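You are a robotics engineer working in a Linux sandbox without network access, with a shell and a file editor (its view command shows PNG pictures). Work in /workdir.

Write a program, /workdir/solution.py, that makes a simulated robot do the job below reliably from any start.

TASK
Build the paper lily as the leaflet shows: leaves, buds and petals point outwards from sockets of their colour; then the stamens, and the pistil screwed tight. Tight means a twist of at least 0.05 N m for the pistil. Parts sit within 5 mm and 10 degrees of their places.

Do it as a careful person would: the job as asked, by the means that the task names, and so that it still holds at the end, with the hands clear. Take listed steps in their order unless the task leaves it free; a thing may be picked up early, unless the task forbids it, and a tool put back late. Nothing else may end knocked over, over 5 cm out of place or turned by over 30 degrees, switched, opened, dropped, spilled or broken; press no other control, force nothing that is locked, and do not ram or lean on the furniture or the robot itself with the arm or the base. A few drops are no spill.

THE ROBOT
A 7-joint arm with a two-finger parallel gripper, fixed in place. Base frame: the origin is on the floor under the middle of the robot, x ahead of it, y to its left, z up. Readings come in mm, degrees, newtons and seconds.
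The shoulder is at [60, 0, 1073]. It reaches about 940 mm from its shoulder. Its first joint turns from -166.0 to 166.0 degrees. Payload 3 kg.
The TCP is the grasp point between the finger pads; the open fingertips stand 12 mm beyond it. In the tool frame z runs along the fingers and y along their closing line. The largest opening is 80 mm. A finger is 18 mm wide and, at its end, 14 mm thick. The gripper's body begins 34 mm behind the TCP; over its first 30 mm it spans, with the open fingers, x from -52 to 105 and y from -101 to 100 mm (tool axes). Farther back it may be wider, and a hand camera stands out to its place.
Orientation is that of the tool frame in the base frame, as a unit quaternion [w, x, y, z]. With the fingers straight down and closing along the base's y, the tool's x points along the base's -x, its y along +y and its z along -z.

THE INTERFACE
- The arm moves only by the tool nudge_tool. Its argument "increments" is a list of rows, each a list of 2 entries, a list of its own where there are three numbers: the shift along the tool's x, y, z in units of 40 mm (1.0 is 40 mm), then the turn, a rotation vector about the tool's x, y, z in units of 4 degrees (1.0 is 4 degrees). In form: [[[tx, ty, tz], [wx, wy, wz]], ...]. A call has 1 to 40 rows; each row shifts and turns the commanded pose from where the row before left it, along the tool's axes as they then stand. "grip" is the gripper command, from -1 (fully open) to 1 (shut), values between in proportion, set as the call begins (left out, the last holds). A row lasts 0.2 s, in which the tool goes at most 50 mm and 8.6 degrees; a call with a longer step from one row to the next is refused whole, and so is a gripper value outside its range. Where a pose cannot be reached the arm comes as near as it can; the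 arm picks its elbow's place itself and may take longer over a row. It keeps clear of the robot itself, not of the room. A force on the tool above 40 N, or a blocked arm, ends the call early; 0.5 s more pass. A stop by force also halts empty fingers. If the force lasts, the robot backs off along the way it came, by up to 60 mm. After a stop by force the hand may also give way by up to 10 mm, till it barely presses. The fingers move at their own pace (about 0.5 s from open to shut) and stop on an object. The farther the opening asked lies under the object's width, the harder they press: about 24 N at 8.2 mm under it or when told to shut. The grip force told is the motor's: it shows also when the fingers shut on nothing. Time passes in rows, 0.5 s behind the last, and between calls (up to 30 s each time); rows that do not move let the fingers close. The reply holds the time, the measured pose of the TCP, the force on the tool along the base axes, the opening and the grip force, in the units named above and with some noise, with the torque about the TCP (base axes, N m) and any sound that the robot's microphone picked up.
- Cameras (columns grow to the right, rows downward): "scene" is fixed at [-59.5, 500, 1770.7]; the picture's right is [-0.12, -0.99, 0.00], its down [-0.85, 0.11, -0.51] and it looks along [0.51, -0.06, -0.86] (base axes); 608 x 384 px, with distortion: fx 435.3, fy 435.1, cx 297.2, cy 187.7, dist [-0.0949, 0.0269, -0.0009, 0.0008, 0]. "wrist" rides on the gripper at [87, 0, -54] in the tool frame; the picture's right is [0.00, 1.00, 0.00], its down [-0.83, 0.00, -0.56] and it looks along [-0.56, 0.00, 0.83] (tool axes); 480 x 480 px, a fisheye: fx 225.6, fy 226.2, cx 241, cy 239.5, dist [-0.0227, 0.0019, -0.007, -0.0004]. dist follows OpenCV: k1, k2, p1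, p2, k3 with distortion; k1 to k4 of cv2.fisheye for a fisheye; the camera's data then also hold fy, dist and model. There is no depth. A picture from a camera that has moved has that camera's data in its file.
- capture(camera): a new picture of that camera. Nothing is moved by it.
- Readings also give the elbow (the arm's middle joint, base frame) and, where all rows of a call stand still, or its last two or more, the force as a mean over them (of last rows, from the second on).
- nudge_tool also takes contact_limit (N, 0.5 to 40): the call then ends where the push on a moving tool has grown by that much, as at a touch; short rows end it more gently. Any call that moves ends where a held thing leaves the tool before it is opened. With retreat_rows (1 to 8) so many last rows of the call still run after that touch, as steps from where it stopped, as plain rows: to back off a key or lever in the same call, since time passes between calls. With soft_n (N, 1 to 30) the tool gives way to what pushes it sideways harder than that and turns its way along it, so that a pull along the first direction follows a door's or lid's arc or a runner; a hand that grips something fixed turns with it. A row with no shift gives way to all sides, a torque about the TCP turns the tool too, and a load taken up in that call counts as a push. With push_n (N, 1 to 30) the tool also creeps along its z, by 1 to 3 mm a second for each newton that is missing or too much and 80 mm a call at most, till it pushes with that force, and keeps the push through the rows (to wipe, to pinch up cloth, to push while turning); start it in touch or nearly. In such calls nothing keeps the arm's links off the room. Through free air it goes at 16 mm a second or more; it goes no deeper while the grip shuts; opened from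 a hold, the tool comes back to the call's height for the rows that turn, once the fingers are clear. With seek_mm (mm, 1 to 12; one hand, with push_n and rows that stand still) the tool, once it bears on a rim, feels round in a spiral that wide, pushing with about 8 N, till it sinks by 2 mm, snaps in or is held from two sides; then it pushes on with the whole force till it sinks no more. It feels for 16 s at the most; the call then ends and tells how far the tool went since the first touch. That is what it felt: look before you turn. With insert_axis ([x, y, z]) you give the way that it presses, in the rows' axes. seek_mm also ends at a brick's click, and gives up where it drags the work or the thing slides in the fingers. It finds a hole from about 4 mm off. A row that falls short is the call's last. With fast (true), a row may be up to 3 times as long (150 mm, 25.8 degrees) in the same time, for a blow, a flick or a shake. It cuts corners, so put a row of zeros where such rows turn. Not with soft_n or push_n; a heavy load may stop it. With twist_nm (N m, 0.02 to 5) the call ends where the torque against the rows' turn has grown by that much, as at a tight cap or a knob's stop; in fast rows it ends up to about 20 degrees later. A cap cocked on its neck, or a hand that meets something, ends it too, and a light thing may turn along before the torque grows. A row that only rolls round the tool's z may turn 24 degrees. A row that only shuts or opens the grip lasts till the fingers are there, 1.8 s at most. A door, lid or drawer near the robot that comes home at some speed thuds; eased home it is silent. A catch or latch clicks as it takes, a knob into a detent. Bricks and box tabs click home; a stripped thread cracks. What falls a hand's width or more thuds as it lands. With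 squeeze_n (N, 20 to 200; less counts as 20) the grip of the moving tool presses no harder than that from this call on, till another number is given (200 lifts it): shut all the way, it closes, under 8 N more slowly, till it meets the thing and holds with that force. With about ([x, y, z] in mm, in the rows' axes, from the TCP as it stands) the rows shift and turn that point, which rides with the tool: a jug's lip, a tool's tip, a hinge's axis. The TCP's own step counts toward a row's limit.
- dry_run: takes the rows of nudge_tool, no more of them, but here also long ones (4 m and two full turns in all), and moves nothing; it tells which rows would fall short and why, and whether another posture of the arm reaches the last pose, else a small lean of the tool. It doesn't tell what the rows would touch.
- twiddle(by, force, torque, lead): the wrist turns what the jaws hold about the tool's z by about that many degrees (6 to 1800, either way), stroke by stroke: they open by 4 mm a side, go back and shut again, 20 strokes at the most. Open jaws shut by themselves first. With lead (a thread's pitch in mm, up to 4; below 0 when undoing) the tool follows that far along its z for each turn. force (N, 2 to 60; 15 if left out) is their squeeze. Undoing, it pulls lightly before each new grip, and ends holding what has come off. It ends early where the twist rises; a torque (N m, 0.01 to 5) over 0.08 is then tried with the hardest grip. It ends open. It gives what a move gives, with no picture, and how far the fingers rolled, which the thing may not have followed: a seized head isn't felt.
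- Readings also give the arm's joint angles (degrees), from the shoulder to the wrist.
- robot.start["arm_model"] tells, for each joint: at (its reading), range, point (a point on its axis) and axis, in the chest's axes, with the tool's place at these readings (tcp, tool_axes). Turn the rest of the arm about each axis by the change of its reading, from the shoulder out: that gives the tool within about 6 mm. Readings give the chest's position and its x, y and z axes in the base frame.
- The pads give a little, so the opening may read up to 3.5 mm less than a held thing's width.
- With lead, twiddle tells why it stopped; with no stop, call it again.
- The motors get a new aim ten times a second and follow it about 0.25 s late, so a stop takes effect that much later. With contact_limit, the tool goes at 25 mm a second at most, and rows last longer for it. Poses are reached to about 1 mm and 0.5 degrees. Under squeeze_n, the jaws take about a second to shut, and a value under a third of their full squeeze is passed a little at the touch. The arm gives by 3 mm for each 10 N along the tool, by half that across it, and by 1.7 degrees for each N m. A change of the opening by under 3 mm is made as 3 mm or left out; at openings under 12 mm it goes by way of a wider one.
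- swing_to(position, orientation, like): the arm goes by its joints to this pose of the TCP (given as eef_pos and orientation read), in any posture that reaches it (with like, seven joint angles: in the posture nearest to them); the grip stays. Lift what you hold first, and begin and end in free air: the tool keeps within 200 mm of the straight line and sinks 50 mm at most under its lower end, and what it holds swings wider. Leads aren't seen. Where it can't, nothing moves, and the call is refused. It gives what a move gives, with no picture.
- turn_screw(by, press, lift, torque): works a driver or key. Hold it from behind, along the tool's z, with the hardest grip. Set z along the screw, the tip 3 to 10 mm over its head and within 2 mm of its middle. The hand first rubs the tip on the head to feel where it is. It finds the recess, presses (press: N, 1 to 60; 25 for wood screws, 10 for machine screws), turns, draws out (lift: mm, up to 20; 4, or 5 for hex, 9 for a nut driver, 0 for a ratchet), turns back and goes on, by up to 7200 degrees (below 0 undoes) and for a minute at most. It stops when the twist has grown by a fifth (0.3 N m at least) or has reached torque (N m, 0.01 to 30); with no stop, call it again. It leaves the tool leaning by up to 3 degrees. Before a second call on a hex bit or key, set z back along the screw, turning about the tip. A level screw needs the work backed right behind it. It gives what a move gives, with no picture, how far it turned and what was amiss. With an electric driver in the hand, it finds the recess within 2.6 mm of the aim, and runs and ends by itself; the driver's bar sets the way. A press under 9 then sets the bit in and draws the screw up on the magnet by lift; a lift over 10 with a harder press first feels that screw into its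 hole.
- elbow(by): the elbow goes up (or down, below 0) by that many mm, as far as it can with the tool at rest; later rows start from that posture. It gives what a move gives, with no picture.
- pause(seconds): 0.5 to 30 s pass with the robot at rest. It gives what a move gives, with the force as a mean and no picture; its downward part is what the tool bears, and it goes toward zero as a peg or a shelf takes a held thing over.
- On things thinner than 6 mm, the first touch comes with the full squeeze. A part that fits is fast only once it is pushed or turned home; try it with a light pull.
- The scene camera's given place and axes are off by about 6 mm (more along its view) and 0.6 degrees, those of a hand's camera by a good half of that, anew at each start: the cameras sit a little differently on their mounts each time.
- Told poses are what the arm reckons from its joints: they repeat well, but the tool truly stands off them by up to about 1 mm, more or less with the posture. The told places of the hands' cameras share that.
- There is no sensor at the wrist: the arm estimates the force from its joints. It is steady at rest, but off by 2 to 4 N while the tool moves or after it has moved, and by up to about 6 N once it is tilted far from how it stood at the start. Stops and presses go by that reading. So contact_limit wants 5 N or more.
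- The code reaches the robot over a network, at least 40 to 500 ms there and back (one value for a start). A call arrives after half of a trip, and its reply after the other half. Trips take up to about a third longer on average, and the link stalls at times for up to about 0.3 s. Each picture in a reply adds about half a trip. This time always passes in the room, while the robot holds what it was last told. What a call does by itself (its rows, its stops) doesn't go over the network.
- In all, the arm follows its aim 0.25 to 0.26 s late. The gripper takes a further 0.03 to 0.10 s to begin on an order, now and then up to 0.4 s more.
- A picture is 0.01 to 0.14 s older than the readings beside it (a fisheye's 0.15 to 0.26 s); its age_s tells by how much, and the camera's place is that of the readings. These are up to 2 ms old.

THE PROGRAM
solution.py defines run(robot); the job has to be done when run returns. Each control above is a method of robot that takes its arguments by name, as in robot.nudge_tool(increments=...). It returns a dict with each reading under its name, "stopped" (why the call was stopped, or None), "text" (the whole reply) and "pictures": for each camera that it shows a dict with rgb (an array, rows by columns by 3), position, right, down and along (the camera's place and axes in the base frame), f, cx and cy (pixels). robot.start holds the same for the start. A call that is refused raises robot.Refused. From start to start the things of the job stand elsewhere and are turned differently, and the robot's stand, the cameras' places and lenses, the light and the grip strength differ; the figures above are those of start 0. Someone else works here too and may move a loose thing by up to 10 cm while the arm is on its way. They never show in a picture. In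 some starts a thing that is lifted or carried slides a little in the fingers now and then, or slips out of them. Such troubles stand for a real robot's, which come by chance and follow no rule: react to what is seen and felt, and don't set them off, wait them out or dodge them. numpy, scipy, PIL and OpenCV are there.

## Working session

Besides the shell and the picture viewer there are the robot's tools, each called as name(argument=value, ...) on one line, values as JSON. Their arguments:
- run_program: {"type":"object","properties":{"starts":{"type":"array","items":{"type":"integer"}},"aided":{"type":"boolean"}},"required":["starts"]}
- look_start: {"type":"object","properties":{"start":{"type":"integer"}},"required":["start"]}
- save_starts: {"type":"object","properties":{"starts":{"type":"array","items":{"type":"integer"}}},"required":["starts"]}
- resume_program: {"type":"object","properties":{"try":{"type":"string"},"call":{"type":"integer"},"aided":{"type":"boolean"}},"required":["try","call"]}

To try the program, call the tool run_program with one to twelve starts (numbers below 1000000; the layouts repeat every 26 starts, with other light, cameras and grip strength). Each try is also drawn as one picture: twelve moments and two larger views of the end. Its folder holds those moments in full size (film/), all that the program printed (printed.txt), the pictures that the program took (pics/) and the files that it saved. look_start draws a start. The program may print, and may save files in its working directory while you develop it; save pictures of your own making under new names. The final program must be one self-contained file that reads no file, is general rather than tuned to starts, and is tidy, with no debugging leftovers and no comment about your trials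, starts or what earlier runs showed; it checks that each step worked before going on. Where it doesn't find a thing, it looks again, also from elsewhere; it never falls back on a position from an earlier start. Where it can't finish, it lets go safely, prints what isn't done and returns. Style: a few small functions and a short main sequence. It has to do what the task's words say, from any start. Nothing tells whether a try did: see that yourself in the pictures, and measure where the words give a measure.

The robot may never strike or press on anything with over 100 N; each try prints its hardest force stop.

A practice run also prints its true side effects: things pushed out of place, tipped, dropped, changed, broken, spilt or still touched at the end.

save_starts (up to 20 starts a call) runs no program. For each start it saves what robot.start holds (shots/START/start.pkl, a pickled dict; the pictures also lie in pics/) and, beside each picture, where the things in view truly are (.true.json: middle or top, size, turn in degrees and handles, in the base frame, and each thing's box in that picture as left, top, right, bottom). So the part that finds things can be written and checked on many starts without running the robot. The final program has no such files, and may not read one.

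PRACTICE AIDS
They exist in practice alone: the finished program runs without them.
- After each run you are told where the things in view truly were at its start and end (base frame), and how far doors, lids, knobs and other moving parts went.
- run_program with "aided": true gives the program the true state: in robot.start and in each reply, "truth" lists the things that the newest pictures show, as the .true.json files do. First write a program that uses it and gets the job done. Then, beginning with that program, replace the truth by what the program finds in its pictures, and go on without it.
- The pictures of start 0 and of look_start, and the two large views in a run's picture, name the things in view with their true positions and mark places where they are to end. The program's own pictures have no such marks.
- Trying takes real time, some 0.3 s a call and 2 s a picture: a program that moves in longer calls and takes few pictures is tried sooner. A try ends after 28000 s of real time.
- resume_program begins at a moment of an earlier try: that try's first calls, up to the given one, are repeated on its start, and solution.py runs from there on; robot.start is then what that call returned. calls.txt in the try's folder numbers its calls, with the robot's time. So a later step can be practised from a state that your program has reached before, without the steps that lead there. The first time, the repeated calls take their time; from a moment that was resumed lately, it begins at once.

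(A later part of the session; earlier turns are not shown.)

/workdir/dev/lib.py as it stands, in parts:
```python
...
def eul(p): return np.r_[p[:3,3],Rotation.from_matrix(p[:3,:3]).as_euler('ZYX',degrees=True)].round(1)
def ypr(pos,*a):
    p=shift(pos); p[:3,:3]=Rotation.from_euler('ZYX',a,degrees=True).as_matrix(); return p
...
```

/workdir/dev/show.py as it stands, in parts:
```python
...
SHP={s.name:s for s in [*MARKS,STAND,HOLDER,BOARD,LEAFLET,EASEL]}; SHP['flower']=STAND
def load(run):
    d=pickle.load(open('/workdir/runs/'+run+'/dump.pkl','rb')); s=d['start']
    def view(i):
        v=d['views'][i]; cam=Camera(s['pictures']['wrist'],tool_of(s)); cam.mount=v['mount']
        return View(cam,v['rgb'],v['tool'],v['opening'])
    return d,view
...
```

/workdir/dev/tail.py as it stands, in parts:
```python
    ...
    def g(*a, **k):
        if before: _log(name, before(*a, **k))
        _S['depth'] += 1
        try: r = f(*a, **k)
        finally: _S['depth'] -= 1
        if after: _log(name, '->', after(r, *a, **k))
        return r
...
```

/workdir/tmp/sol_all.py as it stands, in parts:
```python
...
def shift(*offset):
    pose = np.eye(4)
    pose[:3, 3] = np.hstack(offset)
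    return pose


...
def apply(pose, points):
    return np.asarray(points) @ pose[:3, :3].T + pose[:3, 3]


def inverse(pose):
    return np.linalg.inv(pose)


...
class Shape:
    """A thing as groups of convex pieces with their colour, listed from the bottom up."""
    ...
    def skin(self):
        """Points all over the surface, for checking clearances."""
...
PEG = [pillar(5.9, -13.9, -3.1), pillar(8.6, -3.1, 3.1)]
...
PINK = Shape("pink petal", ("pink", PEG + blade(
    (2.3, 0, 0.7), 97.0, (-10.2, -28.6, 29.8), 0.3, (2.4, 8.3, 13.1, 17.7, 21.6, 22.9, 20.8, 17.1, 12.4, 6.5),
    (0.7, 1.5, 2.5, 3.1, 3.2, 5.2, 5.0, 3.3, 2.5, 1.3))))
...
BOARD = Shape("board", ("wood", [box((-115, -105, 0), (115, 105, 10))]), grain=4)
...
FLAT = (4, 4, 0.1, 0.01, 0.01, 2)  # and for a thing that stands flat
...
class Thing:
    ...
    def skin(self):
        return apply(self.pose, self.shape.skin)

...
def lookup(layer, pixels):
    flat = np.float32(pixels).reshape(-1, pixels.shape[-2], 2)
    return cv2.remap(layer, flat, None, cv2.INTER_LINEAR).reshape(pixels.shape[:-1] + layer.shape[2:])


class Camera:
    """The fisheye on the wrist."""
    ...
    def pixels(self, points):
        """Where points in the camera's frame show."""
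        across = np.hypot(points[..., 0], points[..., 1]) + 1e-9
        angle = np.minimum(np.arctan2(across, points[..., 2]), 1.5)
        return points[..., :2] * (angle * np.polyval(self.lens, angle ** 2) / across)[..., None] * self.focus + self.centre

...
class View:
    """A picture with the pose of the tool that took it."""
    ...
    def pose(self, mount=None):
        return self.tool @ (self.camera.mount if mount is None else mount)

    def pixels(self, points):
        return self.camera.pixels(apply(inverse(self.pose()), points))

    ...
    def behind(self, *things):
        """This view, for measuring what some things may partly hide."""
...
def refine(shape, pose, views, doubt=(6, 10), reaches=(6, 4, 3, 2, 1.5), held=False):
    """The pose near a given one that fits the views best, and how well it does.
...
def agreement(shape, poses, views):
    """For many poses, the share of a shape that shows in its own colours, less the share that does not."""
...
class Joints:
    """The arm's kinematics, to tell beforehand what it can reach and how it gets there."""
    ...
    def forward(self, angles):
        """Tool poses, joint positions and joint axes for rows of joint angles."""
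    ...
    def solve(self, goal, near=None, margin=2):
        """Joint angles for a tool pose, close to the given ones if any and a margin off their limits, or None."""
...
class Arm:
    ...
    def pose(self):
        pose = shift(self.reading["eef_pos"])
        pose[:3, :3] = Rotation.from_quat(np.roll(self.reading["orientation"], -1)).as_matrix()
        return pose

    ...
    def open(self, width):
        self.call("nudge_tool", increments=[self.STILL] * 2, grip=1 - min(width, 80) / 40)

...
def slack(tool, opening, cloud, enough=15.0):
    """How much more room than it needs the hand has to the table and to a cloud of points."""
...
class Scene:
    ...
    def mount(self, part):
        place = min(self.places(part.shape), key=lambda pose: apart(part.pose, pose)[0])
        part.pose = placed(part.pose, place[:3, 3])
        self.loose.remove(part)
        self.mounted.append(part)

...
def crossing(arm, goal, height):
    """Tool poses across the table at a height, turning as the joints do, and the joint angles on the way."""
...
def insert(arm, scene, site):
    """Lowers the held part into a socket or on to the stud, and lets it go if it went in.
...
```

View /workdir/tmp/a.png

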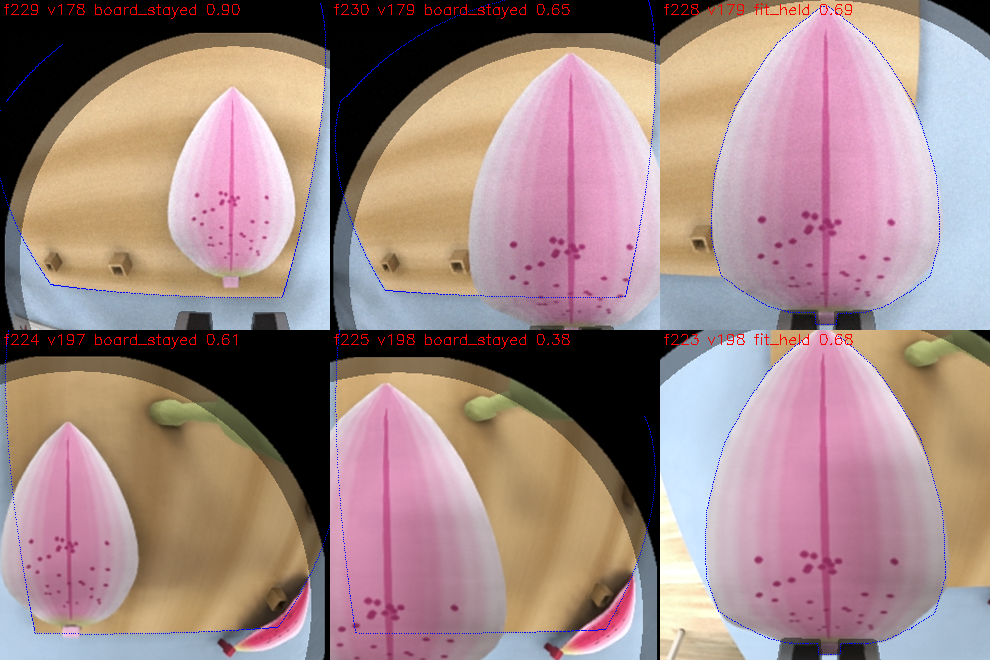

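```bash
cd /workdir; cat > tmp/t1.py <<'EOF'
import sys; sys.path.insert(0,'dev')
from show import *
for run in ('043_start90','043_start104','043_start89','043_start111','043_start106','042_start88'):
    d,view=load(run); F=d['fits']; print(run,d['views'][0]['call'],end=': ')
    for f in range(1,len(F)-1):
        if F[f][5]=='board_stayed' and F[f+1][5]=='board_stayed':
            h=[g for g in F[:f] if g[5] in('fit_held','find_swung')][-1]; sh=SHP[h[0]]
            A=view(F[f+1][3][0]).behind(Thing(sh,h[2]))
            a,b=(refine(BOARD,F[f][1],[v],np.divide(FLAT,4))[1] for v in (view(F[f][3][0]),A))
            print('%s %.2f/%.2f %.2f;'%(sh.name[:2],b,a,agreement(Shape('peg',(sh.colours[-1],PEG[:1])),h[2][None],[A])[0]),end=' ')
    print()
EOF
./py tmp/t1.py; W=110 ./sm 043_start108 455 700 "pick|sq2|cl8" | head -42
```

```text
043_start90 3: pi 0.76/0.90 0.00; pi 0.79/0.93 0.00; pi 0.81/0.95 0.00; pi 0.93/0.97 0.07; re 0.99/0.93 0.19; re 0.77/0.61 0.00; re 0.75/0.64 0.00; 
043_start104 3: le 0.81/0.74 0.06; pi 0.58/0.61 0.00; pi 0.58/0.66 0.21; re 0.99/0.81 0.00; 
043_start89 4: re 0.66/0.53 0.00; re 0.96/0.72 0.00; re 0.82/0.62 0.00; 
043_start111 5: le 0.84/0.83 0.04; pi 0.97/0.86 0.13; re 0.72/0.63 0.22; re 0.98/0.93 0.20; 
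043_start106 4: re 0.78/0.75 0.18; re 0.88/0.82 0.16; re 0.91/0.74 0.00; 
042_start88 4: bu 0.37/0.87 -0.09; 
c469 let_go off 0.8 -0.2 3.2 0.1 0.2 0
c471 bud m3 cpu73
c477 @bud 594 368 776 147 3.0 0.2 r634 low 22
c477 bud m4 cpu74
c484 @bud 568 53 744 -45 -3.5 86 r523 low 0
c484 carry 20 r-90l0o stand(617 332 849 -152 0 0) gap 0
c489 f134 pick bud v 104 q 0.90 d 0.4 -1.0 0.8 -2.3 4.0 -0.3
c489 f135 pick bud v 102 103 104 q 0.91 d -0.1 0 0.3 -1.9 5.9 -0.4
c492 cl8 op 30 g0 F 0.3 0.7 2.6 stopped in row 5
c492 TROUBLE the fingers meet something on the way to the bud
c505 bud m4 cpu76
c512 @bud 568 53 745 -45 -1.2 82 r523 low 0.1
c512 carry 21 r-80l0o stand(616 332 849 -152 0 0) gap 0
c517 f139 pick bud v 111 q 0.90 d 0.2 -0.8 0.8 -0.7 -0.3 0.2
c517 f140 pick bud v 109 110 111 q 0.92 d -0.1 0 0.2 -0.4 1.0 0
c520 cl8 op 30 g0 F 1.4 2.2 2.4 stopped in row 5
c520 TROUBLE the fingers meet something on the way to the bud
c533 bud m4 cpu78
c540 @bud 568 53 745 -45 -0.4 80 r523 low -0.1
c540 carry 21 r-80l-15o stand(616 332 849 -152 0 0) gap 0
c542 swing_over 
c544 swing_to {} op 30 g0 F 1.0 -0.5 -0.6 
c548 f144 pick bud v 118 q 0.91 d 0.1 -0.3 0 -0.6 -1.7 0
c548 f145 pick bud v 116 117 118 q 0.93 d 0 0 -0.2 -0.1 -0.7 0
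c550 cl8 op 30 g0 F 0.3 -0.4 1.4 stopped in row 5
c550 TROUBLE the fingers meet something on the way to the bud
c563 bud m4 cpu81
c570 @bud 567 53 745 -45 -0.6 80 r523 low -0.3
c570 carry 23 r-80l-15i stand(616 332 849 -152 0 0) gap 0
c570 stroke -> op0 x0 about x51 20 r-0l0o at 11 8.6 -8.2 st448 exp 550 43 745 -25 -0.6 80
c580 bud m4 cpu83
c586 @bud 567 53 744 -46 -0.3 78 r523 low -0.8
c586 carry 40 r-80l0i table2(249 627 745 137 0 80) gap 0
c588 swing_over 
c590 swing_to {} op 30 g0 F 1.2 1.2 0.4 
c594 f151 pick bud v 127 q 0.90 d -0.3 0.5 1.2 1.8 -1.4 0.3
c594 f152 pick bud v 125 126 127 q 0.90 d -0.1 0 -0.1 0.2 -0.4 0.1
c597 cl8 op 30 g0 F 1.3 1.4 1.5 stopped in row 5
c597 TROUBLE the fingers meet something on the way to the bud
c610 bud m4 cpu86
c617 @bud 567 53 745 -45 -0.2 79 r522 low -0.4
c617 carry 46 r-80l-30o table2(263 637 745 160 0 80) gap 0
```

```bash
cd /workdir; ls runs/043_start108/pics | grep png | awk -F_ '$1>=478 && $1<=500' | tr '\n' ' '; ls runs/043_start108/pics | wc -l;  W=110 ./sm 043_start108 618 800 "sq2|cl8" | head -24
```

```text
479_wrist.png 483_wrist.png 487_wrist.png 493_wrist.png 499_wrist.png 580
c624 cl8 op 30 g0 F 0.2 0.5 1.3 stopped in row 4
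c624 TROUBLE the fingers meet something on the way to the bud
c637 bud m4 cpu88
c644 @bud 568 53 745 -45 -0.1 80 r523 low 0.4
c644 carry 48 r-80l-45o table2(273 657 745 -168 0 80) gap 0
c646 swing_over 
c648 swing_to {} op 30 g0 F 1.0 0.4 0.1 
c656 cl8 op 30 g0 F 0.5 0.2 -0.3 stopped in row 4
c656 TROUBLE the fingers meet something on the way to the bud
c669 bud m4 cpu90
c676 @bud 568 53 745 -45 -1.0 82 r523 low 0.7
c676 carry 41 r-90l0i table2(196 642 745 56 0 80) gap 1.4
c676 stroke -> op0 x0 about x53 20 r-0l0o at 11 7.7 -9.1 st449 exp 550 43 745 -25 -1.0 82
c684 bud m4 cpu93
c690 @bud 568 53 745 -45 -1.1 81 r523 low 0.2
c690 carry none
c690 stroke -> op0 x0 about x51 20 r-0l0o at 11 8.1 -8.6 st448 exp 550 43 745 -25 -1.1 81
c699 bud m4 cpu94
c705 @bud 567 53 745 -45 -0.6 80 r523 low -0.1
c705 carry none
c705 stroke -> op0 x0 about x52 20 r-0l0o at 11 8.5 -8.5 st448 exp 550 43 745 -25 -0.6 80
c715 bud m4 cpu96
c721 @bud 568 53 745 -45 -1.0 82 r523 low 0.3
c721 carry none
```

```bash
cd /workdir; python3 -c "
import cv2,numpy as np
ims=[cv2.imread('runs/043_start108/pics/%d_wrist.png'%n) for n in (479,483,487)]
cv2.imwrite('tmp/a.png',np.hstack([cv2.resize(i[90:390,90:390],(340,340),interpolation=cv2.INTER_CUBIC) for i in ims]))"; W=100 ./sm 043_start108 722 900 "sq2|cl8" | head -22; grep -m3 -E "holder|board" runs/043_start108/log.txt | cut -c1-150
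```

```text
c730 bud m4 cpu97
c736 @bud 567 53 745 -45 -1.1 81 r522 low 0.1
c736 carry none
c736 stroke -> op0 x0 about x51 20 r-0l0o at 11 8.2 -8.5 st448 exp 550 43 745 -25 -1.1 81.
c745 bud m4 cpu98
c751 @bud 568 53 744 -45 -1.1 81 r523 low -0.2
c751 carry none
c751 stroke -> op0 x0 about x51 20 r-0l0o at 14 6.7 3.7 st441 exp 550 43 744 -25 -1.1 81
c760 bud m4 cpu100
c766 @bud 568 53 745 -45 -1.3 81 r523 low 0.2
c766 carry none
c766 stroke -> op0 x0 about x51 20 r-8l-13o at 11 10 -8.2 st409 exp 550 43 745 -25 -1.3 
c776 bud m4 cpu101
c782 @bud 568 53 745 -45 -0.9 81 r523 low 0.2
c782 carry none
c782 stroke -> op0 x0 about x52 20 r-8l-13o at 11 10 -8.3 st409 exp 550 43 745 -25 -0.9 
c792 bud m4 cpu102
c798 @bud 568 53 745 -45 -1.0 80 r523 low -0.2
c798 carry none
c798 stroke -> op0 x0 about x51 -20 r-0l0o at -0.9 -6.9 23 st437 exp 587 56 745 -65 -1.0 8
c807 bud m4 cpu103
c813 @bud 586 56 745 -63 -0.9 81 r529 low 0.3
c140      f40 follow board v 29 30 q 0.70 (0.70 0.69) d 0.1 -0.5 0.0 -0.0 0.0 0.2
c210      f59 follow board v 44 45 q 0.75 (0.75 0.91) d -1.5 -6.0 -0.1 -0.0 -0.0 0.0
c484      f132 follow board v 102 103 q 0.71 (0.71 0.81) d 1.8 -0.1 0.0 0.0 0.0 0.4
```

View /workdir/tmp/a.png

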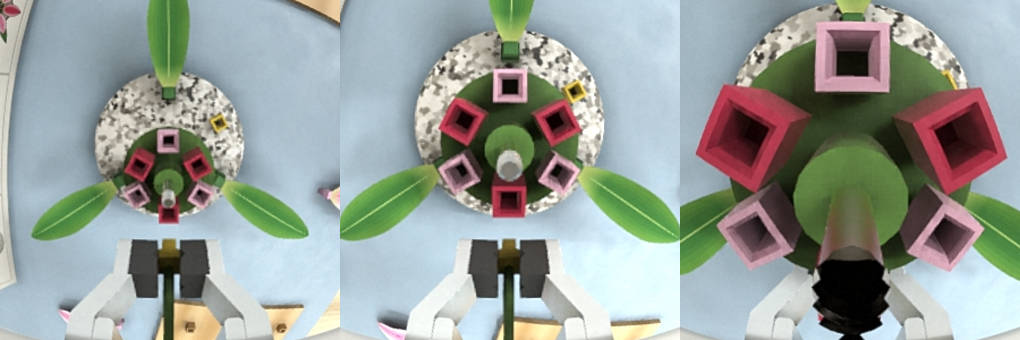

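```bash
cd /workdir; cat > dev/pv.py <<'EOF'
import cv2,numpy as np,glob,sys,os
f=sorted(glob.glob('/workdir/runs/%s/pics/*_wrist.png'%sys.argv[1]),key=lambda p:int(os.path.basename(p).split('_')[0]))[1:]
m=int(os.environ.get('M',60)); S=int(os.environ.get('S',330)); ims=[]
for n in sys.argv[2:]:
    ims.append(cv2.resize(cv2.imread(f[int(n)])[m:480-m,m:480-m],(S,S),interpolation=cv2.INTER_AREA)); cv2.putText(ims[-1],n,(3,14),0,.5,(0,0,255),1)
C=min(len(ims),int(os.environ.get('C',3)))
while len(ims)%C: ims.append(ims[0]*0)
cv2.imwrite('/workdir/tmp/a.png',np.vstack([np.hstack(ims[i:i+C]) for i in range(0,len(ims),C)]))
EOF
M=90 python3 dev/pv.py 043_start108 102 103 104
```

```text
(no output)
```

View /workdir/tmp/a.png

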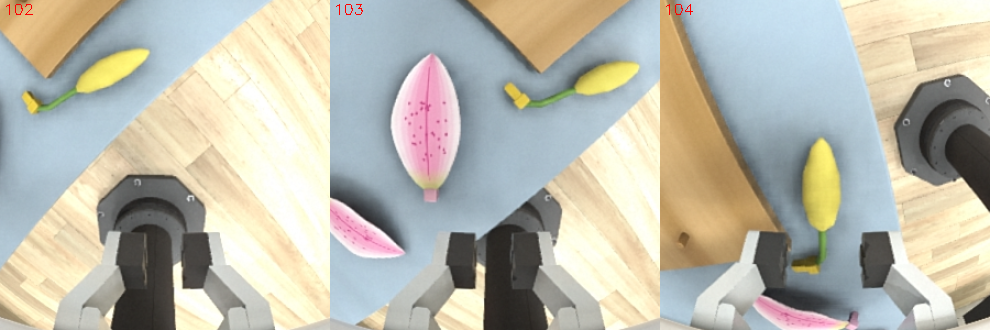

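```bash
cd /workdir; W=110 ./sm 043_start107 1180 1330 "fit_held|cl[0-9]|locate_seat|REVIEW|find_again" | grep -v swing | tail -32
```

```text
c1226 f300 fit_held red v 256 q 0.52 (0.52 0.57) d 0 -0.1 -0.2 0 0.1 -0.9
c1226 f301 locate_seat flower v 256 q 0.60 (0.60 0.61) d 0.3 0.1 0.1 0 0 0.1
c1230 f302 locate_seat stand v 256 257 q 0.30 d 0 0.5 0 0 0 0
c1235 f303 fit_held red v 258 q 0.54 d 0.1 -0.1 -0.1 0 -0.1 -0.8
c1237 let_go off -0.3 -0.3 6.8 0.2 -0.1 0.1
c1239 red m9 cpu185
c1245 f305 find_again red v 259 260 q 0.76 (0.76 0.78) d 0.1 -0.2 0.2 -0.6 2.6 0
c1245 @red 617 302 855 15 2.7 0.1 r674 low 101
c1245 red m10 cpu186
c1252 f307 find_again red v 261 262 q 0.84 (0.84 0.84) d 0.3 -0.6 0 0 0 0
c1252 @red 287 596 764 -41 2.9 -0.5 r625 low 10
c1252 carry 1.1 r0l6i stand(586 309 855 135 0 0) gap 0.4
c1252 TROUBLE the red lies where the hand cannot get at it
c1265 red m10 cpu187
c1273 f310 find_again red v 267 268 q 0.83 (0.83 0.82) d -0.2 0.1 0.7 0.2 0.1 -0.1
c1273 @red 287 596 764 -41 3.1 -0.5 r625 low 10
c1273 carry 1.4 r-0l-12o stand(586 309 855 135 0 0) gap 3.2
c1288 f313 fit_held red v 270 q 0.48 (0.48 0.61) d -0.8 -0.1 0.5 -0.2 -2.0 -0.4
c1288 held-plan -0.3 -0.1 0.5 -0.2 -1.9 -0.4
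c1288 insert stand(586 309 855 135 0 0) gap 3.0
c1291 f316 fit_held red v 271 q 0.49 (0.49 0.51) d -0.2 -0.1 0.1 -0.2 -0.1 -0.5
c1291 f317 locate_seat flower v 271 q 0.48 (0.48 0.50) d 0.1 0.3 0.1 0 0 0
c1295 f318 locate_seat stand v 271 272 q 0.12 d 0 0.1 0 0 0 0
c1301 f319 fit_held red v 273 q 0.42 d -0.3 -0.1 0.1 -0.1 0.3 -0.5
c1302 let_go off -0.4 0.3 3.2 -0.1 0.3 0.2
c1304 red m10 cpu188
c1310 REVIEW v 274 275 le0.00 le0.35 le0.34 bu0.16 bu0.13 pi-0.16 pi0.69 pi0.69 re0.65 re0.55
c1310 f321 find_again red v 274 275 q 0.67 (0.67 0.67) d -0.3 -0.1 0.2 -2.3 -2.4 -0.1
c1310 @red 586 309 855 135 3.3 0 r600 low 101
c1310 pink m10 cpu189
c1317 f324 find_again pink v 276 277 q 0.15 (0.15 0.24) d -0.2 0.2 0 1.0 1.0 -1.4
c1323 f327 find_again pink v 276 277 278 279 q 0.74 (0.14 0.74) d 5.2 -5.5 4.0 31 33 0
```

```bash
cd /workdir; M=70 S=330 python3 dev/pv.py 043_start107 259 263 265 273 274 276;  W=130 ./lg 043_start107 1040 1226 "insert|let_go|carry|@|inspect ->" | cut -c1-110 | tail -14
```

```text
c1063 insert holde(287.2 597.3 762.4 -41.8 -0.0 0.0) gap 4.2
c1076 let_go off -0.5 -0.5 4.8 0.4 0.1 0.0
c1084 inspect -> red petal 286.9 597.3 764.0 -41.8 1.6 0.0 r625 low 10.0
c1084 carry 0.6 r-0l0o stand(586.5 309.5 855.8 135.7 0.0 -0.0) gap 0.9
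c1100 let_go off -0.7 0.3 0.2 -0.1 -2.6 -0.1
c1123 inspect -> red petal 286.4 597.2 764.1 -41.4 3.3 -0.2 r625 low 10.0
c1123 carry 1.0 r-0l-6o stand(616.8 301.9 855.7 15.7 -0.0 -0.0) gap 1.8
c1137 let_go off -1.0 0.6 0.0 0.8 -4.1 0.1
c1166 inspect -> red petal 287.3 597.3 764.0 -41.7 2.9 -0.3 r625 low 10.0
c1166 carry 1.1 r-0l6o stand(586.4 309.5 855.7 135.7 0.0 -0.0) gap 0.4
c1181 let_go off -0.7 -0.3 0.6 0.2 -2.8 -0.5
c1206 inspect -> red petal 871.0 -82.1 752.3 3.6 20.0 -43.9 r855 low -0.8
c1206 carry 19.8 r26l-24o holde(790.3 67.5 761.3 -131.5 -0.1 0.1) gap 6.5
c1223 insert stand(616.7 301.7 855.6 15.7 -0.0 -0.0) gap 6.3
```

View /workdir/tmp/a.png

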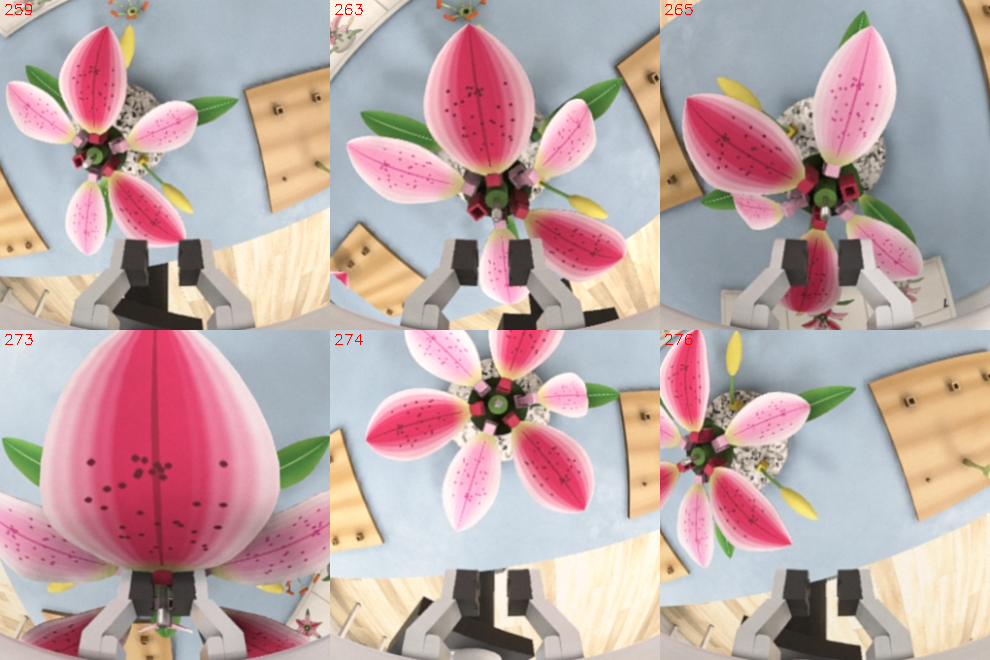

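```bash
cd /workdir; W=120 ./lg 043_start107 700 1060 "insert|let_go|find_again pink|inspect -> pink|follow flower" | cut -c1-100 | sed 's/petal//' | tail -26; W=130 ./lg 043_start107 1206 1240 | cut -c1-110 | grep -E "cl[0-9]|held-plan|fit_held|holder"
```

```text
c782 let_go off -0.4 -0.9 4.6 0.2 -0.2 0.2
c790 f196 find_again pink  v 165 166 q 0.86 (0.86 0.92) d -0.5 0.4 0.2 -1.7 -1.5 -0.4
c790 inspect -> pink  396.2 498.3 764.0 138.0 2.3 0.3 r608 low 10.0
c804 insert stand(605.0 317.1 849.2 75.6 -0.0 -0.0) gap 5.4
c831 let_go off 0.6 0.1 4.9 0.2 0.1 0.2
c839 f210 follow flower v 175 176 q 0.66 (0.66 0.67) d 0.4 0.1 0.0 -0.0 -0.0 0.1
c839 f211 find_again pink  v 175 176 q 0.74 (0.74 0.76) d 0.2 0.4 0.1 -4.0 -0.3 -0.1
c839 inspect -> pink  605.0 317.7 849.2 75.4 3.7 -1.3 r661 low 95.1
c846 f213 find_again pink  v 177 178 q 0.92 (0.92 0.91) d 1.0 -0.5 1.7 -0.7 -0.5 -0.0
c846 inspect -> pink  464.6 597.6 754.0 116.1 20.9 -0.1 r744 low -0.6
c860 insert stand(579.8 291.3 849.2 -164.4 0.0 0.0) gap 6.5
c885 f219 find_again pink  v 185 186 q 0.83 (0.17 0.83) d 11.3 -0.1 -0.8 -32.1 0.5 3.6
c885 inspect -> pink  544.7 471.9 753.1 152.4 18.3 37.7 r673 low -1.5
c902 insert holde(396.9 495.8 761.7 48.1 -0.0 -0.0) gap 2.8
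c913 let_go off 0.2 0.1 4.3 0.1 0.3 0.0
c921 f228 find_again pink  v 193 194 q 0.83 (0.83 0.90) d -0.0 0.0 0.5 -2.4 1.3 0.1
c921 inspect -> pink  398.3 498.1 764.1 48.1 2.7 -0.6 r644 low 10.0
c935 insert stand(579.4 291.1 849.3 -164.4 0.0 0.0) gap 5.4
c964 let_go off 0.5 0.1 4.7 0.3 0.1 0.1
c972 f242 follow flower v 203 204 q 0.66 (0.66 0.66) d 0.1 0.6 0.0 -0.0 -0.0 0.2
c972 f243 find_again pink  v 203 204 q 0.69 (0.69 0.76) d -0.6 0.3 0.2 0.1 -3.8 -0.1
c972 inspect -> pink  579.0 291.3 849.2 -164.5 3.7 1.0 r554 low 95.1
c996 insert holde(777.8 57.1 762.0 -130.2 -0.0 0.1) gap 5.8
c1015 insert stand(595.4 279.8 855.8 -104.2 0.0 0.0) gap 4.7
c1031 let_go off -1.0 -0.2 5.0 0.0 -0.2 -0.0
c1039 f258 follow flower v 217 218 q 0.50 (0.50 0.51) d -0.4 0.7 -0.0 -0.0 -0.0 0.1
c1209 f296 check_holder holder v 253 q 0.37 d 2.0 -1.6 -0.0 -0.0 -0.0 -0.0
c1223 f299 fit_held red petal v 255 q 0.65 (0.65 0.70) d -0.1 -0.1 -0.4 -0.1 -0.8 -0.7
c1223 take_hold -> held-plan -0.8 -0.1 0.1 22.8 -1.4 9.8
c1226 f300 fit_held red petal v 256 q 0.52 (0.52 0.57) d -0.0 -0.1 -0.2 0.0 0.1 -0.9
c1235 f303 fit_held red petal v 258 q 0.54 d 0.1 -0.1 -0.1 0.0 -0.1 -0.8
```

```bash
cd /workdir; M=70 S=330 python3 dev/pv.py 043_start107 203 204 212 214 217 218; W=120 ./lg 043_start107 935 966 | cut -c1-100 | sed 's/petal//'; W=120 ./lg 043_start107 1015 1040 | cut -c1-100 | sed 's/petal//'
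```

```text
c935 f231 fit_held pink  v 196 q 0.98 (0.98 0.99) d 0.0 0.0 -0.5 -0.4 -3.8 0.2
c935 f232 board_stayed board v 195 q 0.81 d -0.4 0.1 0.0 -0.0 0.0 -0.1
c935 f233 board_stayed board v 196 q 0.92 d -0.1 0.3 0.0 0.0 0.0 0.0
c935 board_stayed -> True [0.81 0.92]
c935 take_hold -> held-plan 0.2 0.0 0.1 -0.4 -4.1 0.2
c935 insert stand(579.4 291.1 849.3 -164.4 0.0 0.0) gap 5.4
c938 f234 fit_held pink  v 197 q 0.82 (0.82 0.82) d 0.5 0.0 0.2 -0.4 -1.4 0.1
c938 f235 locate_seat flower v 197 q 0.74 (0.74 0.74) d 0.1 -0.3 -0.0 -0.0 0.0 -0.0
c943 f236 locate_seat stand v 197 198 q 0.68 d -0.1 0.1 -0.3 -0.0 -0.0 -0.0
c948 f237 fit_held pink  v 199 q 0.46 d 0.2 -0.1 0.2 -0.3 0.2 0.3
c952 f238 fit_held pink  v 200 q 0.90 (0.90 0.91) d 0.4 0.0 0.1 -0.4 -1.3 0.1
c952 f239 locate_seat flower v 200 q 0.74 (0.74 0.74) d 0.5 0.2 0.0 -0.0 -0.0 0.1
c957 f240 locate_seat stand v 200 201 q 0.68 d -0.3 -0.1 -0.3 -0.0 -0.0 -0.0
c963 f241 fit_held pink  v 202 q 0.47 d 0.1 -0.1 0.4 -0.2 0.8 0.3
c964 let_go off 0.5 0.1 4.7 0.3 0.1 0.1
c966 advance === pink  m7 cpu118
c1015 f253 fit_held red  v 213 q 0.51 (0.51 0.60) d -0.3 -0.0 0.4 -0.1 -0.5 -0.2
c1015 insert stand(595.4 279.8 855.8 -104.2 0.0 0.0) gap 4.7
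c1019 f254 fit_held red  v 214 q 0.44 (0.44 0.51) d 0.1 -0.1 0.2 -0.1 0.1 -0.4
c1019 f255 locate_seat flower v 214 q 0.58 (0.58 0.59) d -0.7 -0.8 0.1 0.0 -0.0 -0.2
c1024 f256 locate_seat stand v 214 215 q 0.31 d 0.6 -0.2 0.0 -0.0 0.0 -0.0
c1030 f257 fit_held red  v 216 q 0.43 d -0.1 -0.1 0.2 0.0 0.1 -0.4
c1031 let_go off -1.0 -0.2 5.0 0.0 -0.2 -0.0
c1033 advance === red  m8 cpu125
c1039 f258 follow flower v 217 218 q 0.50 (0.50 0.51) d -0.4 0.7 -0.0 -0.0 -0.0 0.1
c1039 f259 find_again red  v 217 218 q 0.68 (0.68 0.68) d -0.3 0.1 -0.0 2.5 -2.0 0.4
c1039 f260 search red  v 217 218 q 0.38 d -7.1 -35.5 9.1 -140.5 -109.7 10.8
c1039 inspect -> red  595.0 278.9 855.9 -104.0 2.9 1.3 r576 low 101.8
c1039 advance === red  m9 cpu126
```

View /workdir/tmp/a.png

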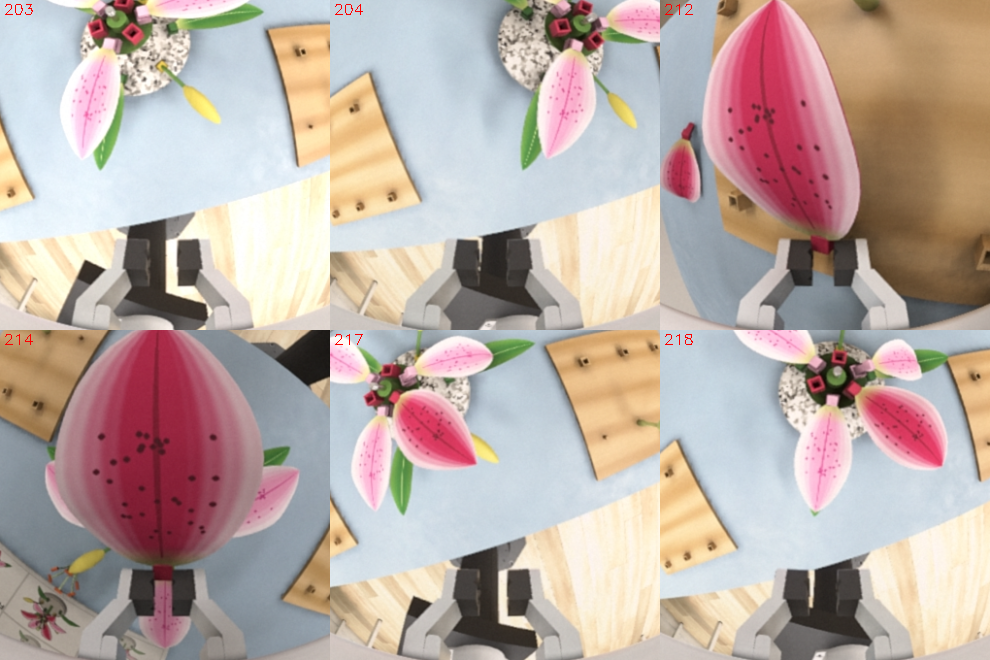

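```bash
cd /workdir; cat >> dev/show.py <<'EOF'

def rawviews(run):
    import json
    f=sorted(glob.glob('/workdir/runs/%s/pics/*_wrist.png'%run),key=lambda p:int(os.path.basename(p).split('_')[0]))
    def pic(p):
        j=json.load(open(p[:-3]+'json')); j['rgb']=cv2.imread(p)[...,::-1].copy(); return j
    s=pic(f[0]); cam=Camera(s,ypr((430,100.4,1038.2),0,180,0)); M=cam.mount.copy()
    def view(i):
        j=pic(f[i+1]); c=Camera(j,np.eye(4)).mount
        return View(cam,j['rgb'],c@inverse(M),10)
    return view
EOF
cat > tmp/t1.py <<'EOF'
import sys; sys.path.insert(0,'dev')
from show import *
view=rawviews('043_start107'); p0=ypr((614.6,282,849.2),-44.5,2,0)
for i in range(135,220):
    V=view(i); px=V.pixels(PINK.skin[::20]@p0[:3,:3].T+p0[:3,3]); vis=lookup(V.visible,px).mean()
    if vis>.6 and np.linalg.norm(V.pose()[:3,3]-p0[:3,3])<300: print('v%d %.1f %.2f;'%(i,refine(PINK,p0,[V],(2,2))[1],agreement(PINK,p0[None],[V])[0]),end=' ')
EOF
./py tmp/t1.py; echo;  W=120 ./lg 043_start107 660 745 "insert|let_go|find_again pink|inspect -> pink|follow flower|TROU|fit_held" | cut -c1-100 | sed 's/petal//' | tail -14
```

```text
v137 0.2 -0.06; v138 0.1 0.58; v139 0.2 0.57; v140 0.1 -0.07; v141 0.2 0.57; v142 0.2 0.58; v143 0.6 0.66; v144 0.8 0.84; v153 0.7 0.76; v154 0.8 0.70; v155 0.8 0.72; v156 0.5 0.43; v169 0.9 0.74; v170 0.6 0.67; v171 0.6 0.63; v172 0.9 0.73; v173 0.7 0.67; v174 0.6 0.64; v175 0.8 0.80; v176 0.8 0.72; v181 0.7 0.77; v182 0.8 0.69; v183 0.8 0.72; v184 0.5 0.13; v197 0.8 0.82; v198 0.7 0.74; v199 0.5 0.72; v200 0.8 0.82; v201 0.7 0.74; v202 0.5 0.74; v203 0.8 0.62; v204 0.8 0.52; v206 0.0 0.01; v214 0.2 0.36; v215 0.3 0.56; v216 0.0 -0.10; v217 0.1 0.10; v218 0.3 -0.05; 
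c668 f167 fit_held pink  v 136 q 0.93 (0.93 0.98) d 0.2 0.1 -0.5 0.1 -3.1 -0.2
c668 insert stand(614.5 282.3 849.2 -44.3 -0.0 0.0) gap 6.1
c672 f168 fit_held pink  v 137 q 1.00 (1.00 0.97) d 0.4 -0.1 0.3 0.3 0.6 -0.0
c682 f171 fit_held pink  v 139 q 0.45 d 0.3 0.0 0.5 -0.0 0.8 0.0
c686 f172 fit_held pink  v 140 q 0.98 (0.98 0.98) d 0.3 -0.1 0.4 0.3 0.5 0.1
c693 f175 fit_held pink  v 142 q 0.40 d 0.4 -0.0 0.6 -0.0 1.0 0.1
c694 let_go off -0.2 0.2 5.7 -0.1 -0.2 -0.1
c702 f176 follow flower v 143 144 q 0.66 (0.66 0.66) d -0.1 0.1 -0.0 -0.0 -0.0 0.1
c702 f177 find_again pink  v 143 144 q 0.71 (0.71 0.74) d 0.5 -0.1 0.2 2.8 2.6 0.1
c702 inspect -> pink  615.3 281.8 849.4 -44.4 3.9 0.2 r637 low 95.3
c709 f180 find_again pink  v 145 146 q 0.00 (0.00 0.01) d 0.0 0.1 -0.0 0.0 -0.1 0.1
c715 f183 find_again pink  v 145 146 147 148 q 0.01 (0.01 0.01) d 0.2 0.4 0.3 0.2 1.8 -1.5
c727 TROUBLE the pink  is not where it was
```

```bash
cd /workdir; M=0 S=330 python3 dev/pv.py 043_start107 205 206 207; W=150 ./lg 043_start107 972 1000 | cut -c1-120 | sed 's/petal//' | head -20; cat > tmp/t1.py <<'EOF'
import sys; sys.path.insert(0,'dev')
from show import *
view=rawviews('043_start107')
for i in range(203,210): print(i,eul(view(i).tool))
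EOF
./py tmp/t1.py
```

```text
c972 f242 follow flower v 203 204 q 0.66 (0.66 0.66) d 0.1 0.6 0.0 -0.0 -0.0 0.2
c972 f243 find_again pink  v 203 204 q 0.69 (0.69 0.76) d -0.6 0.3 0.2 0.1 -3.8 -0.1
c972 f244 search pink  v 203 204 q 0.75 d 49.1 13.6 -12.6 8.6 0.8 -164.2
c972 inspect -> pink  579.0 291.3 849.2 -164.5 3.7 1.0 r554 low 95.1
c972 advance === red  m8 cpu119
c979 f245 find_again red  v 205 206 q 0.82 (0.82 0.83) d -4.2 -1.1 -0.8 -1.6 -2.3 -0.2
c979 inspect -> red  836.8 187.2 752.4 -10.6 18.7 -44.0 r845 low 0.0
c979 carry 22.7 r30l-24o holde(777.8 57.1 762.0 -130.2 -0.0 0.1) gap 7.0
c982 f246 check_holder holder v 207 q 0.37 d -0.2 -0.8 -0.0 -0.0 0.0 0.0
c987 f247 pick red  v 208 q 0.79 d -0.1 0.0 -0.7 0.7 0.2 0.3
c987 f248 pick red  v 205 206 208 q 0.79 d -0.0 0.0 -0.4 0.1 -0.1 0.1
c992 sq25 op 10.1 g23 F -0.8 -2.9 1.9 
c996 f249 fit_held red  v 209 q 0.68 (0.68 0.68) d 0.2 -0.5 -0.1 1.5 0.7 0.1
c996 take_hold -> held-plan -0.1 -0.0 0.7 1.3 0.9 0.2
c996 insert holde(777.8 57.1 762.0 -130.2 -0.0 0.1) gap 5.8
c999 f250 fit_held red  v 210 q 0.64 (0.64 0.62) d 0.1 0.1 -0.0 -0.1 0.0 -0.2
203 [ 320.3  390.1  923.3   30.3  -14.8 -180. ]
204 [ 264.9  484.7  923.1   30.3  -14.8 -180. ]
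205 [709.6 364.8 810.5  13.4 -14.8 179.7]
206 [683.8 471.4 810.7  13.4 -14.8 179.7]
207 [623.4 305.9 820.2   4.9 -14.9 179.8]
208 [787.6 449.6 708.6  -4.7  -4.4 166.6]
209 [788.5 443.3 719.9  -4.7  -4.4 166.8]
```

View /workdir/tmp/a.png

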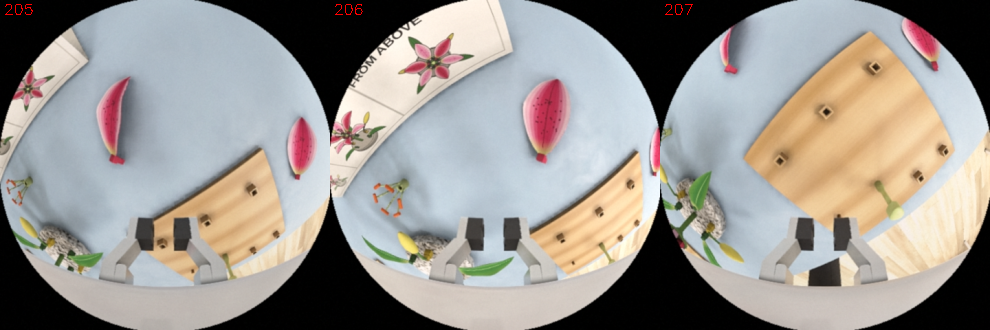

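```bash
cd /workdir; sed -i "s|s=pic(f\[0\]); cam=Camera(s,ypr((430,100.4,1038.2),0,180,0)); M=cam.mount.copy()|s=pic(f[0]); cam=Camera(s,np.eye(4)); o=pickle.load(open('/workdir/runs/043_start89/dump.pkl','rb'))['start']; cam.mount=M=Camera(o['pictures']['wrist'],tool_of(o)).mount|" dev/show.py; cat > tmp/t1.py <<'EOF'
import sys; sys.path.insert(0,'dev')
from show import *
view=rawviews('043_start107'); p0=ypr((614.6,282,849.2),-44.5,3,0); sk=apply(p0,PINK.skin)
J=Joints(pickle.load(open('/workdir/runs/043_start89/dump.pkl','rb'))['start'])
for i in range(203,215):
    t=view(i).tool; a=J.solve(t); P=J.forward(a[None])[1][0]; sp=np.linspace(P[3],P[5],30)
    loc=apply(inverse(t),sk); k=np.linalg.norm(loc,axis=1).argmin()
    print(i,eul(t),'slack %.0f'%slack(shift(0,0,300)@t,20,sk+300*Z,200),'fore %.0f'%np.linalg.norm(sk[:,None]-sp,axis=2).min(),loc[k].round())
EOF
./py tmp/t1.py; ls runs/043_start107/pics/*_wrist.png | xargs -n1 basename | sort -n | sed -n '205,216p' | tr '\n' ' '
```

```text
203 [503.6 196.5 956.2  30.4 -14.9 180. ] slack 103 fore 378 [100.  22. 120.]
204 [448.2 291.1 955.9  30.4 -14.9 180. ] slack 107 fore 393 [102.  89. 135.]
205 [828.4 126.3 844.8  13.5 -14.9 179.6] slack 77 fore 192 [-111. -119.  -51.]
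206 [802.5 232.8 845.   13.5 -14.9 179.6] slack 53 fore 155 [-108.  -19.  -52.]
207 [705.3  52.3 854.1   5.  -15.  179.7] slack 67 fore 256 [  -5. -163.  -13.]
208 [827.7 196.7 789.8  -4.6  -4.6 166.5] slack 85 fore 137 [-139.   14.  -85.]
209 [828.6 190.  800.   -4.6  -4.5 166.8] slack 87 fore 148 [-141.    5.  -77.]
210 [ 782.1   66.9  838.2 -141.9  -20.3 -149.3] slack 33 fore 178 [  -3.  137. -116.]
211 [ 782.2   66.   790.2 -142.5  -19.6 -148.9] slack 53 fore 139 [  14.  114. -156.]
212 [ 781.9   68.5  773.6 -142.3  -20.  -148.9] slack 51 fore 125 [  21.  104. -168.]
213 [ 780.4   68.2  837.1 -142.1  -20.2 -148.9] slack 30 fore 177 [  -3.  134. -116.]
214 [ 595.9  291.4  930.3 -104.8  -23.6 -178.4] slack 47 fore 302 [-26. -14.  74.]
1032_wrist.png 1035_wrist.png 1039_wrist.png 1042_wrist.png 1045_wrist.png 1050_wrist.png 1059_wrist.png 1062_wrist.png 1067_wrist.png 1073_wrist.png 1078_wrist.png 1083_wrist.png 
```

```bash
cd /workdir; cat > tmp/t1.py <<'EOF'
import sys; sys.path.insert(0,'dev')
from show import *
view=rawviews('043_start107'); p0=ypr((614.6,282,849.2),-44.5,3,0); sk=apply(p0,PINK.skin)
J=Joints(pickle.load(open('/workdir/runs/043_start89/dump.pkl','rb'))['start'])
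for i in (209,210,213):
    t=view(i).tool; print(i,[round(slack(shift(0,0,300+h)@t,10,sk+300*Z,200)) for h in range(-60,160,15)])
class A: pass
for i,j in ((209,210),(213,214)):
    a=A(); a.aim=view(i).tool; a.joints=J; a.angles=J.solve(a.aim); g=view(j).tool
    for h in np.arange(max(a.aim[2,3],g[2,3]),1000,25):
        path,ang=crossing(a,g,h); print(i,round(h),[round(slack(shift(0,0,300)@t,10,sk+300*Z,200)) for t in path])
EOF
./py tmp/t1.py
```

```text
209 [82, 83, 84, 86, 87, 88, 89, 90, 92, 93, 94, 95, 96, 97, 102]
210 [53, 50, 37, 25, 33, 40, 47, 54, 61, 69, 76, 83, 94, 105, 117]
213 [51, 50, 38, 26, 30, 37, 44, 52, 59, 66, 73, 81, 91, 103, 115]
209 838 [90, 89, 87, 84, 81, 78, 73, 68, 63, 61, 67, 67, 59, 50, 40, 30, 23, 26, 29, 31, 32, 33]
209 863 [92, 91, 90, 89, 87, 84, 80, 76, 72, 66, 67, 75, 70, 62, 52, 41, 33, 33, 37, 40, 43, 45]
209 888 [94, 94, 94, 93, 92, 90, 87, 84, 80, 76, 71, 74, 84, 77, 67, 57, 47, 40, 45, 50, 54, 57]
209 913 [96, 97, 97, 97, 97, 96, 94, 92, 89, 85, 81, 75, 84, 95, 89, 79, 67, 58, 53, 59, 64, 69]
209 938 [98, 100, 101, 102, 102, 102, 101, 100, 98, 95, 91, 86, 85, 96, 107, 97, 90, 78, 71, 72, 76, 81]
209 963 [106, 107, 107, 107, 107, 106, 105, 105, 104, 103, 101, 97, 92, 93, 106, 111, 108, 100, 91, 89, 94, 98]
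209 988 [130, 126, 123, 122, 121, 120, 119, 117, 116, 113, 109, 106, 100, 102, 117, 119, 125, 112, 107, 112, 117]
213 930 [75, 51, 45, 44, 28, 31, 33, 41, 47]
213 955 [90, 70, 67, 58, 43, 48, 55, 64, 70]
213 980 [109, 89, 89, 71, 59, 65, 77, 87, 93]
```

```bash
cd /workdir; cat > tmp/t1.py <<'EOF'
import sys; sys.path.insert(0,'dev')
from show import *
view=rawviews('043_start107'); p0=ypr((614.6,282,849.2),-44.5,3,0); sk=apply(p0,PINK.skin)
J=Joints(pickle.load(open('/workdir/runs/043_start89/dump.pkl','rb'))['start'])
class A: pass
for i in (204,205,206,207,209,213):
    a=A(); a.aim=view(i).tool; a.joints=J; a.angles=J.solve(a.aim); g=view(i+1).tool
    for h in np.arange(max(a.aim[2,3],g[2,3]),1000,25)[:2]:
        path,ang=crossing(a,g,h); P=J.forward(ang)[1]
        print(i,round(h),min(round(slack(shift(0,0,300)@t,20,sk+300*Z,200)) for t in path),round(min(np.linalg.norm(sk[::10,None]-np.linspace(p[3],p[5],20),axis=2).min() for p in P)),len(path))
EOF
./py tmp/t1.py; awk '$1>=1035 && $1<=1084' runs/043_start107/calls.txt 2>/dev/null | head -3; ls runs/043_start107; grep -n "SOUND" runs/043_start107/log.txt | cut -c1-150
```

```text
204 956 56 282 12
204 981 78 308 12
205 845 53 155 4
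205 870 59 180 4
206 854 30 164 7
206 879 43 189 7
207 854 40 196 11
207 879 55 220 11
209 838 23 178 22
209 863 33 200 22
213 930 27 256 9
213 955 43 280 9
log.txt
pics
printed.txt
solution.py
```

```bash
cd /workdir; cat > tmp/t1.py <<'EOF'
import sys; sys.path.insert(0,'dev')
from show import *
view=rawviews('043_start107'); p0=ypr((614.6,282,849.2),-44.5,3,0); sk=apply(p0,PINK.skin)
J=Joints(pickle.load(open('/workdir/runs/043_start89/dump.pkl','rb'))['start'])
class A: pass
i=209; a=A(); a.aim=view(i).tool; a.joints=J; a.angles=J.solve(a.aim); g=view(i+1).tool
path,ang=crossing(a,g,g[2,3])
for t in path[10:]:
    l=apply(inverse(t),sk); k=np.hypot(l[:,0],l[:,1]).argmin(); print(l[k].round(),end=' ')
EOF
./py tmp/t1.py; ls runs/043_start89/film | head -20; python3 -c "
import cv2,glob
f=sorted(glob.glob('runs/043_start89/film/*')); print(cv2.imread(f[0]).shape)"
```

```text
[-104.   91.  -67.] [-97.  99. -71.] [-89. 106. -75.] [-81. 112. -79.] [-72. 118. -83.] [-63. 123. -88.] [-54. 127. -92.] [-44. 131. -97.] [ -34.  134. -101.] [ -24.  136. -106.] [ -13.  137. -111.] [  -3.  137. -116.] 00_0s.png
01_68s.png
02_147s.png
03_229s.png
04_354s.png
05_553s.png
06_760s.png
07_1043s.png
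08_1293s.png
09_1599s.png
10_1871s.png
11_2250s.png
(400, 640, 3)
```

View /workdir/start0/pics/000_scene.png

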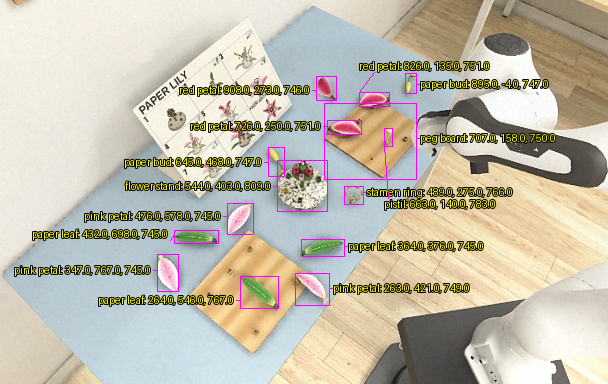

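```bash
cd /workdir; python3 -c "
import cv2,glob,numpy as np
ims=[cv2.imread(f) for f in sorted(glob.glob('runs/043_start89/film/*'))]
cv2.imwrite('tmp/a.png',np.vstack([np.hstack([ims[i][:330,60:560] for i in r]) for r in ((0,4),(8,11))]))"
```

```text
(no output)
```

View /workdir/tmp/a.png

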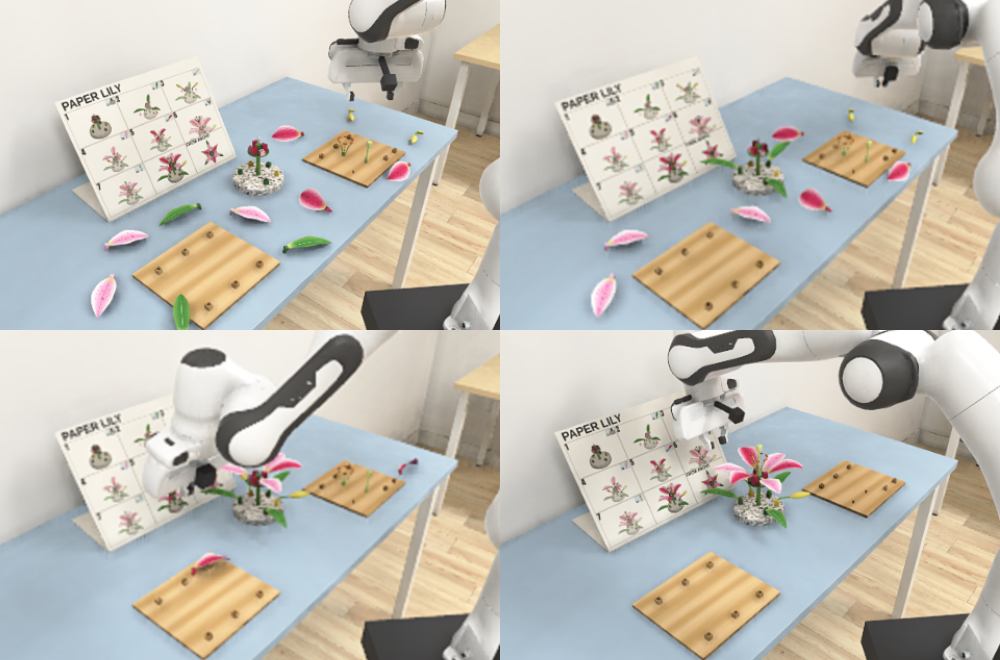

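```bash
cd /workdir; python3 -c "
import cv2,glob,numpy as np
ims=[cv2.imread(f) for f in sorted(glob.glob('runs/043_start89/film/*'))]
z=lambda i,x,y:cv2.resize(ims[i][y:y+130,x:x+130],(330,330),interpolation=cv2.INTER_CUBIC)
cv2.imwrite('tmp/a.png',np.hstack([z(0,370,0),z(4,390,0),z(8,180,60)]))"; cat > tmp/t1.py <<'EOF'
import sys; sys.path.insert(0,'dev')
from show import *
view=rawviews('043_start107'); p0=ypr((614.6,282,849.2),-44.5,3,0); sk=apply(p0,PINK.skin)
t=view(210).tool
for h in range(0,-70,-10):
    l=apply(inverse(shift(0,0,h)@t),sk); k=np.hypot(l[:,0],l[:,1]).argmin(); print(h,l[k].round(),end='; ')
EOF
./py tmp/t1.py
```

```text
0 [  -3.  137. -116.]; -10 [   1.  132. -124.]; -20 [   4.  128. -132.]; -30 [   8.  123. -140.]; -40 [  11.  118. -148.]; -50 [  15.  113. -156.]; -60 [  18.  108. -164.]; 
```

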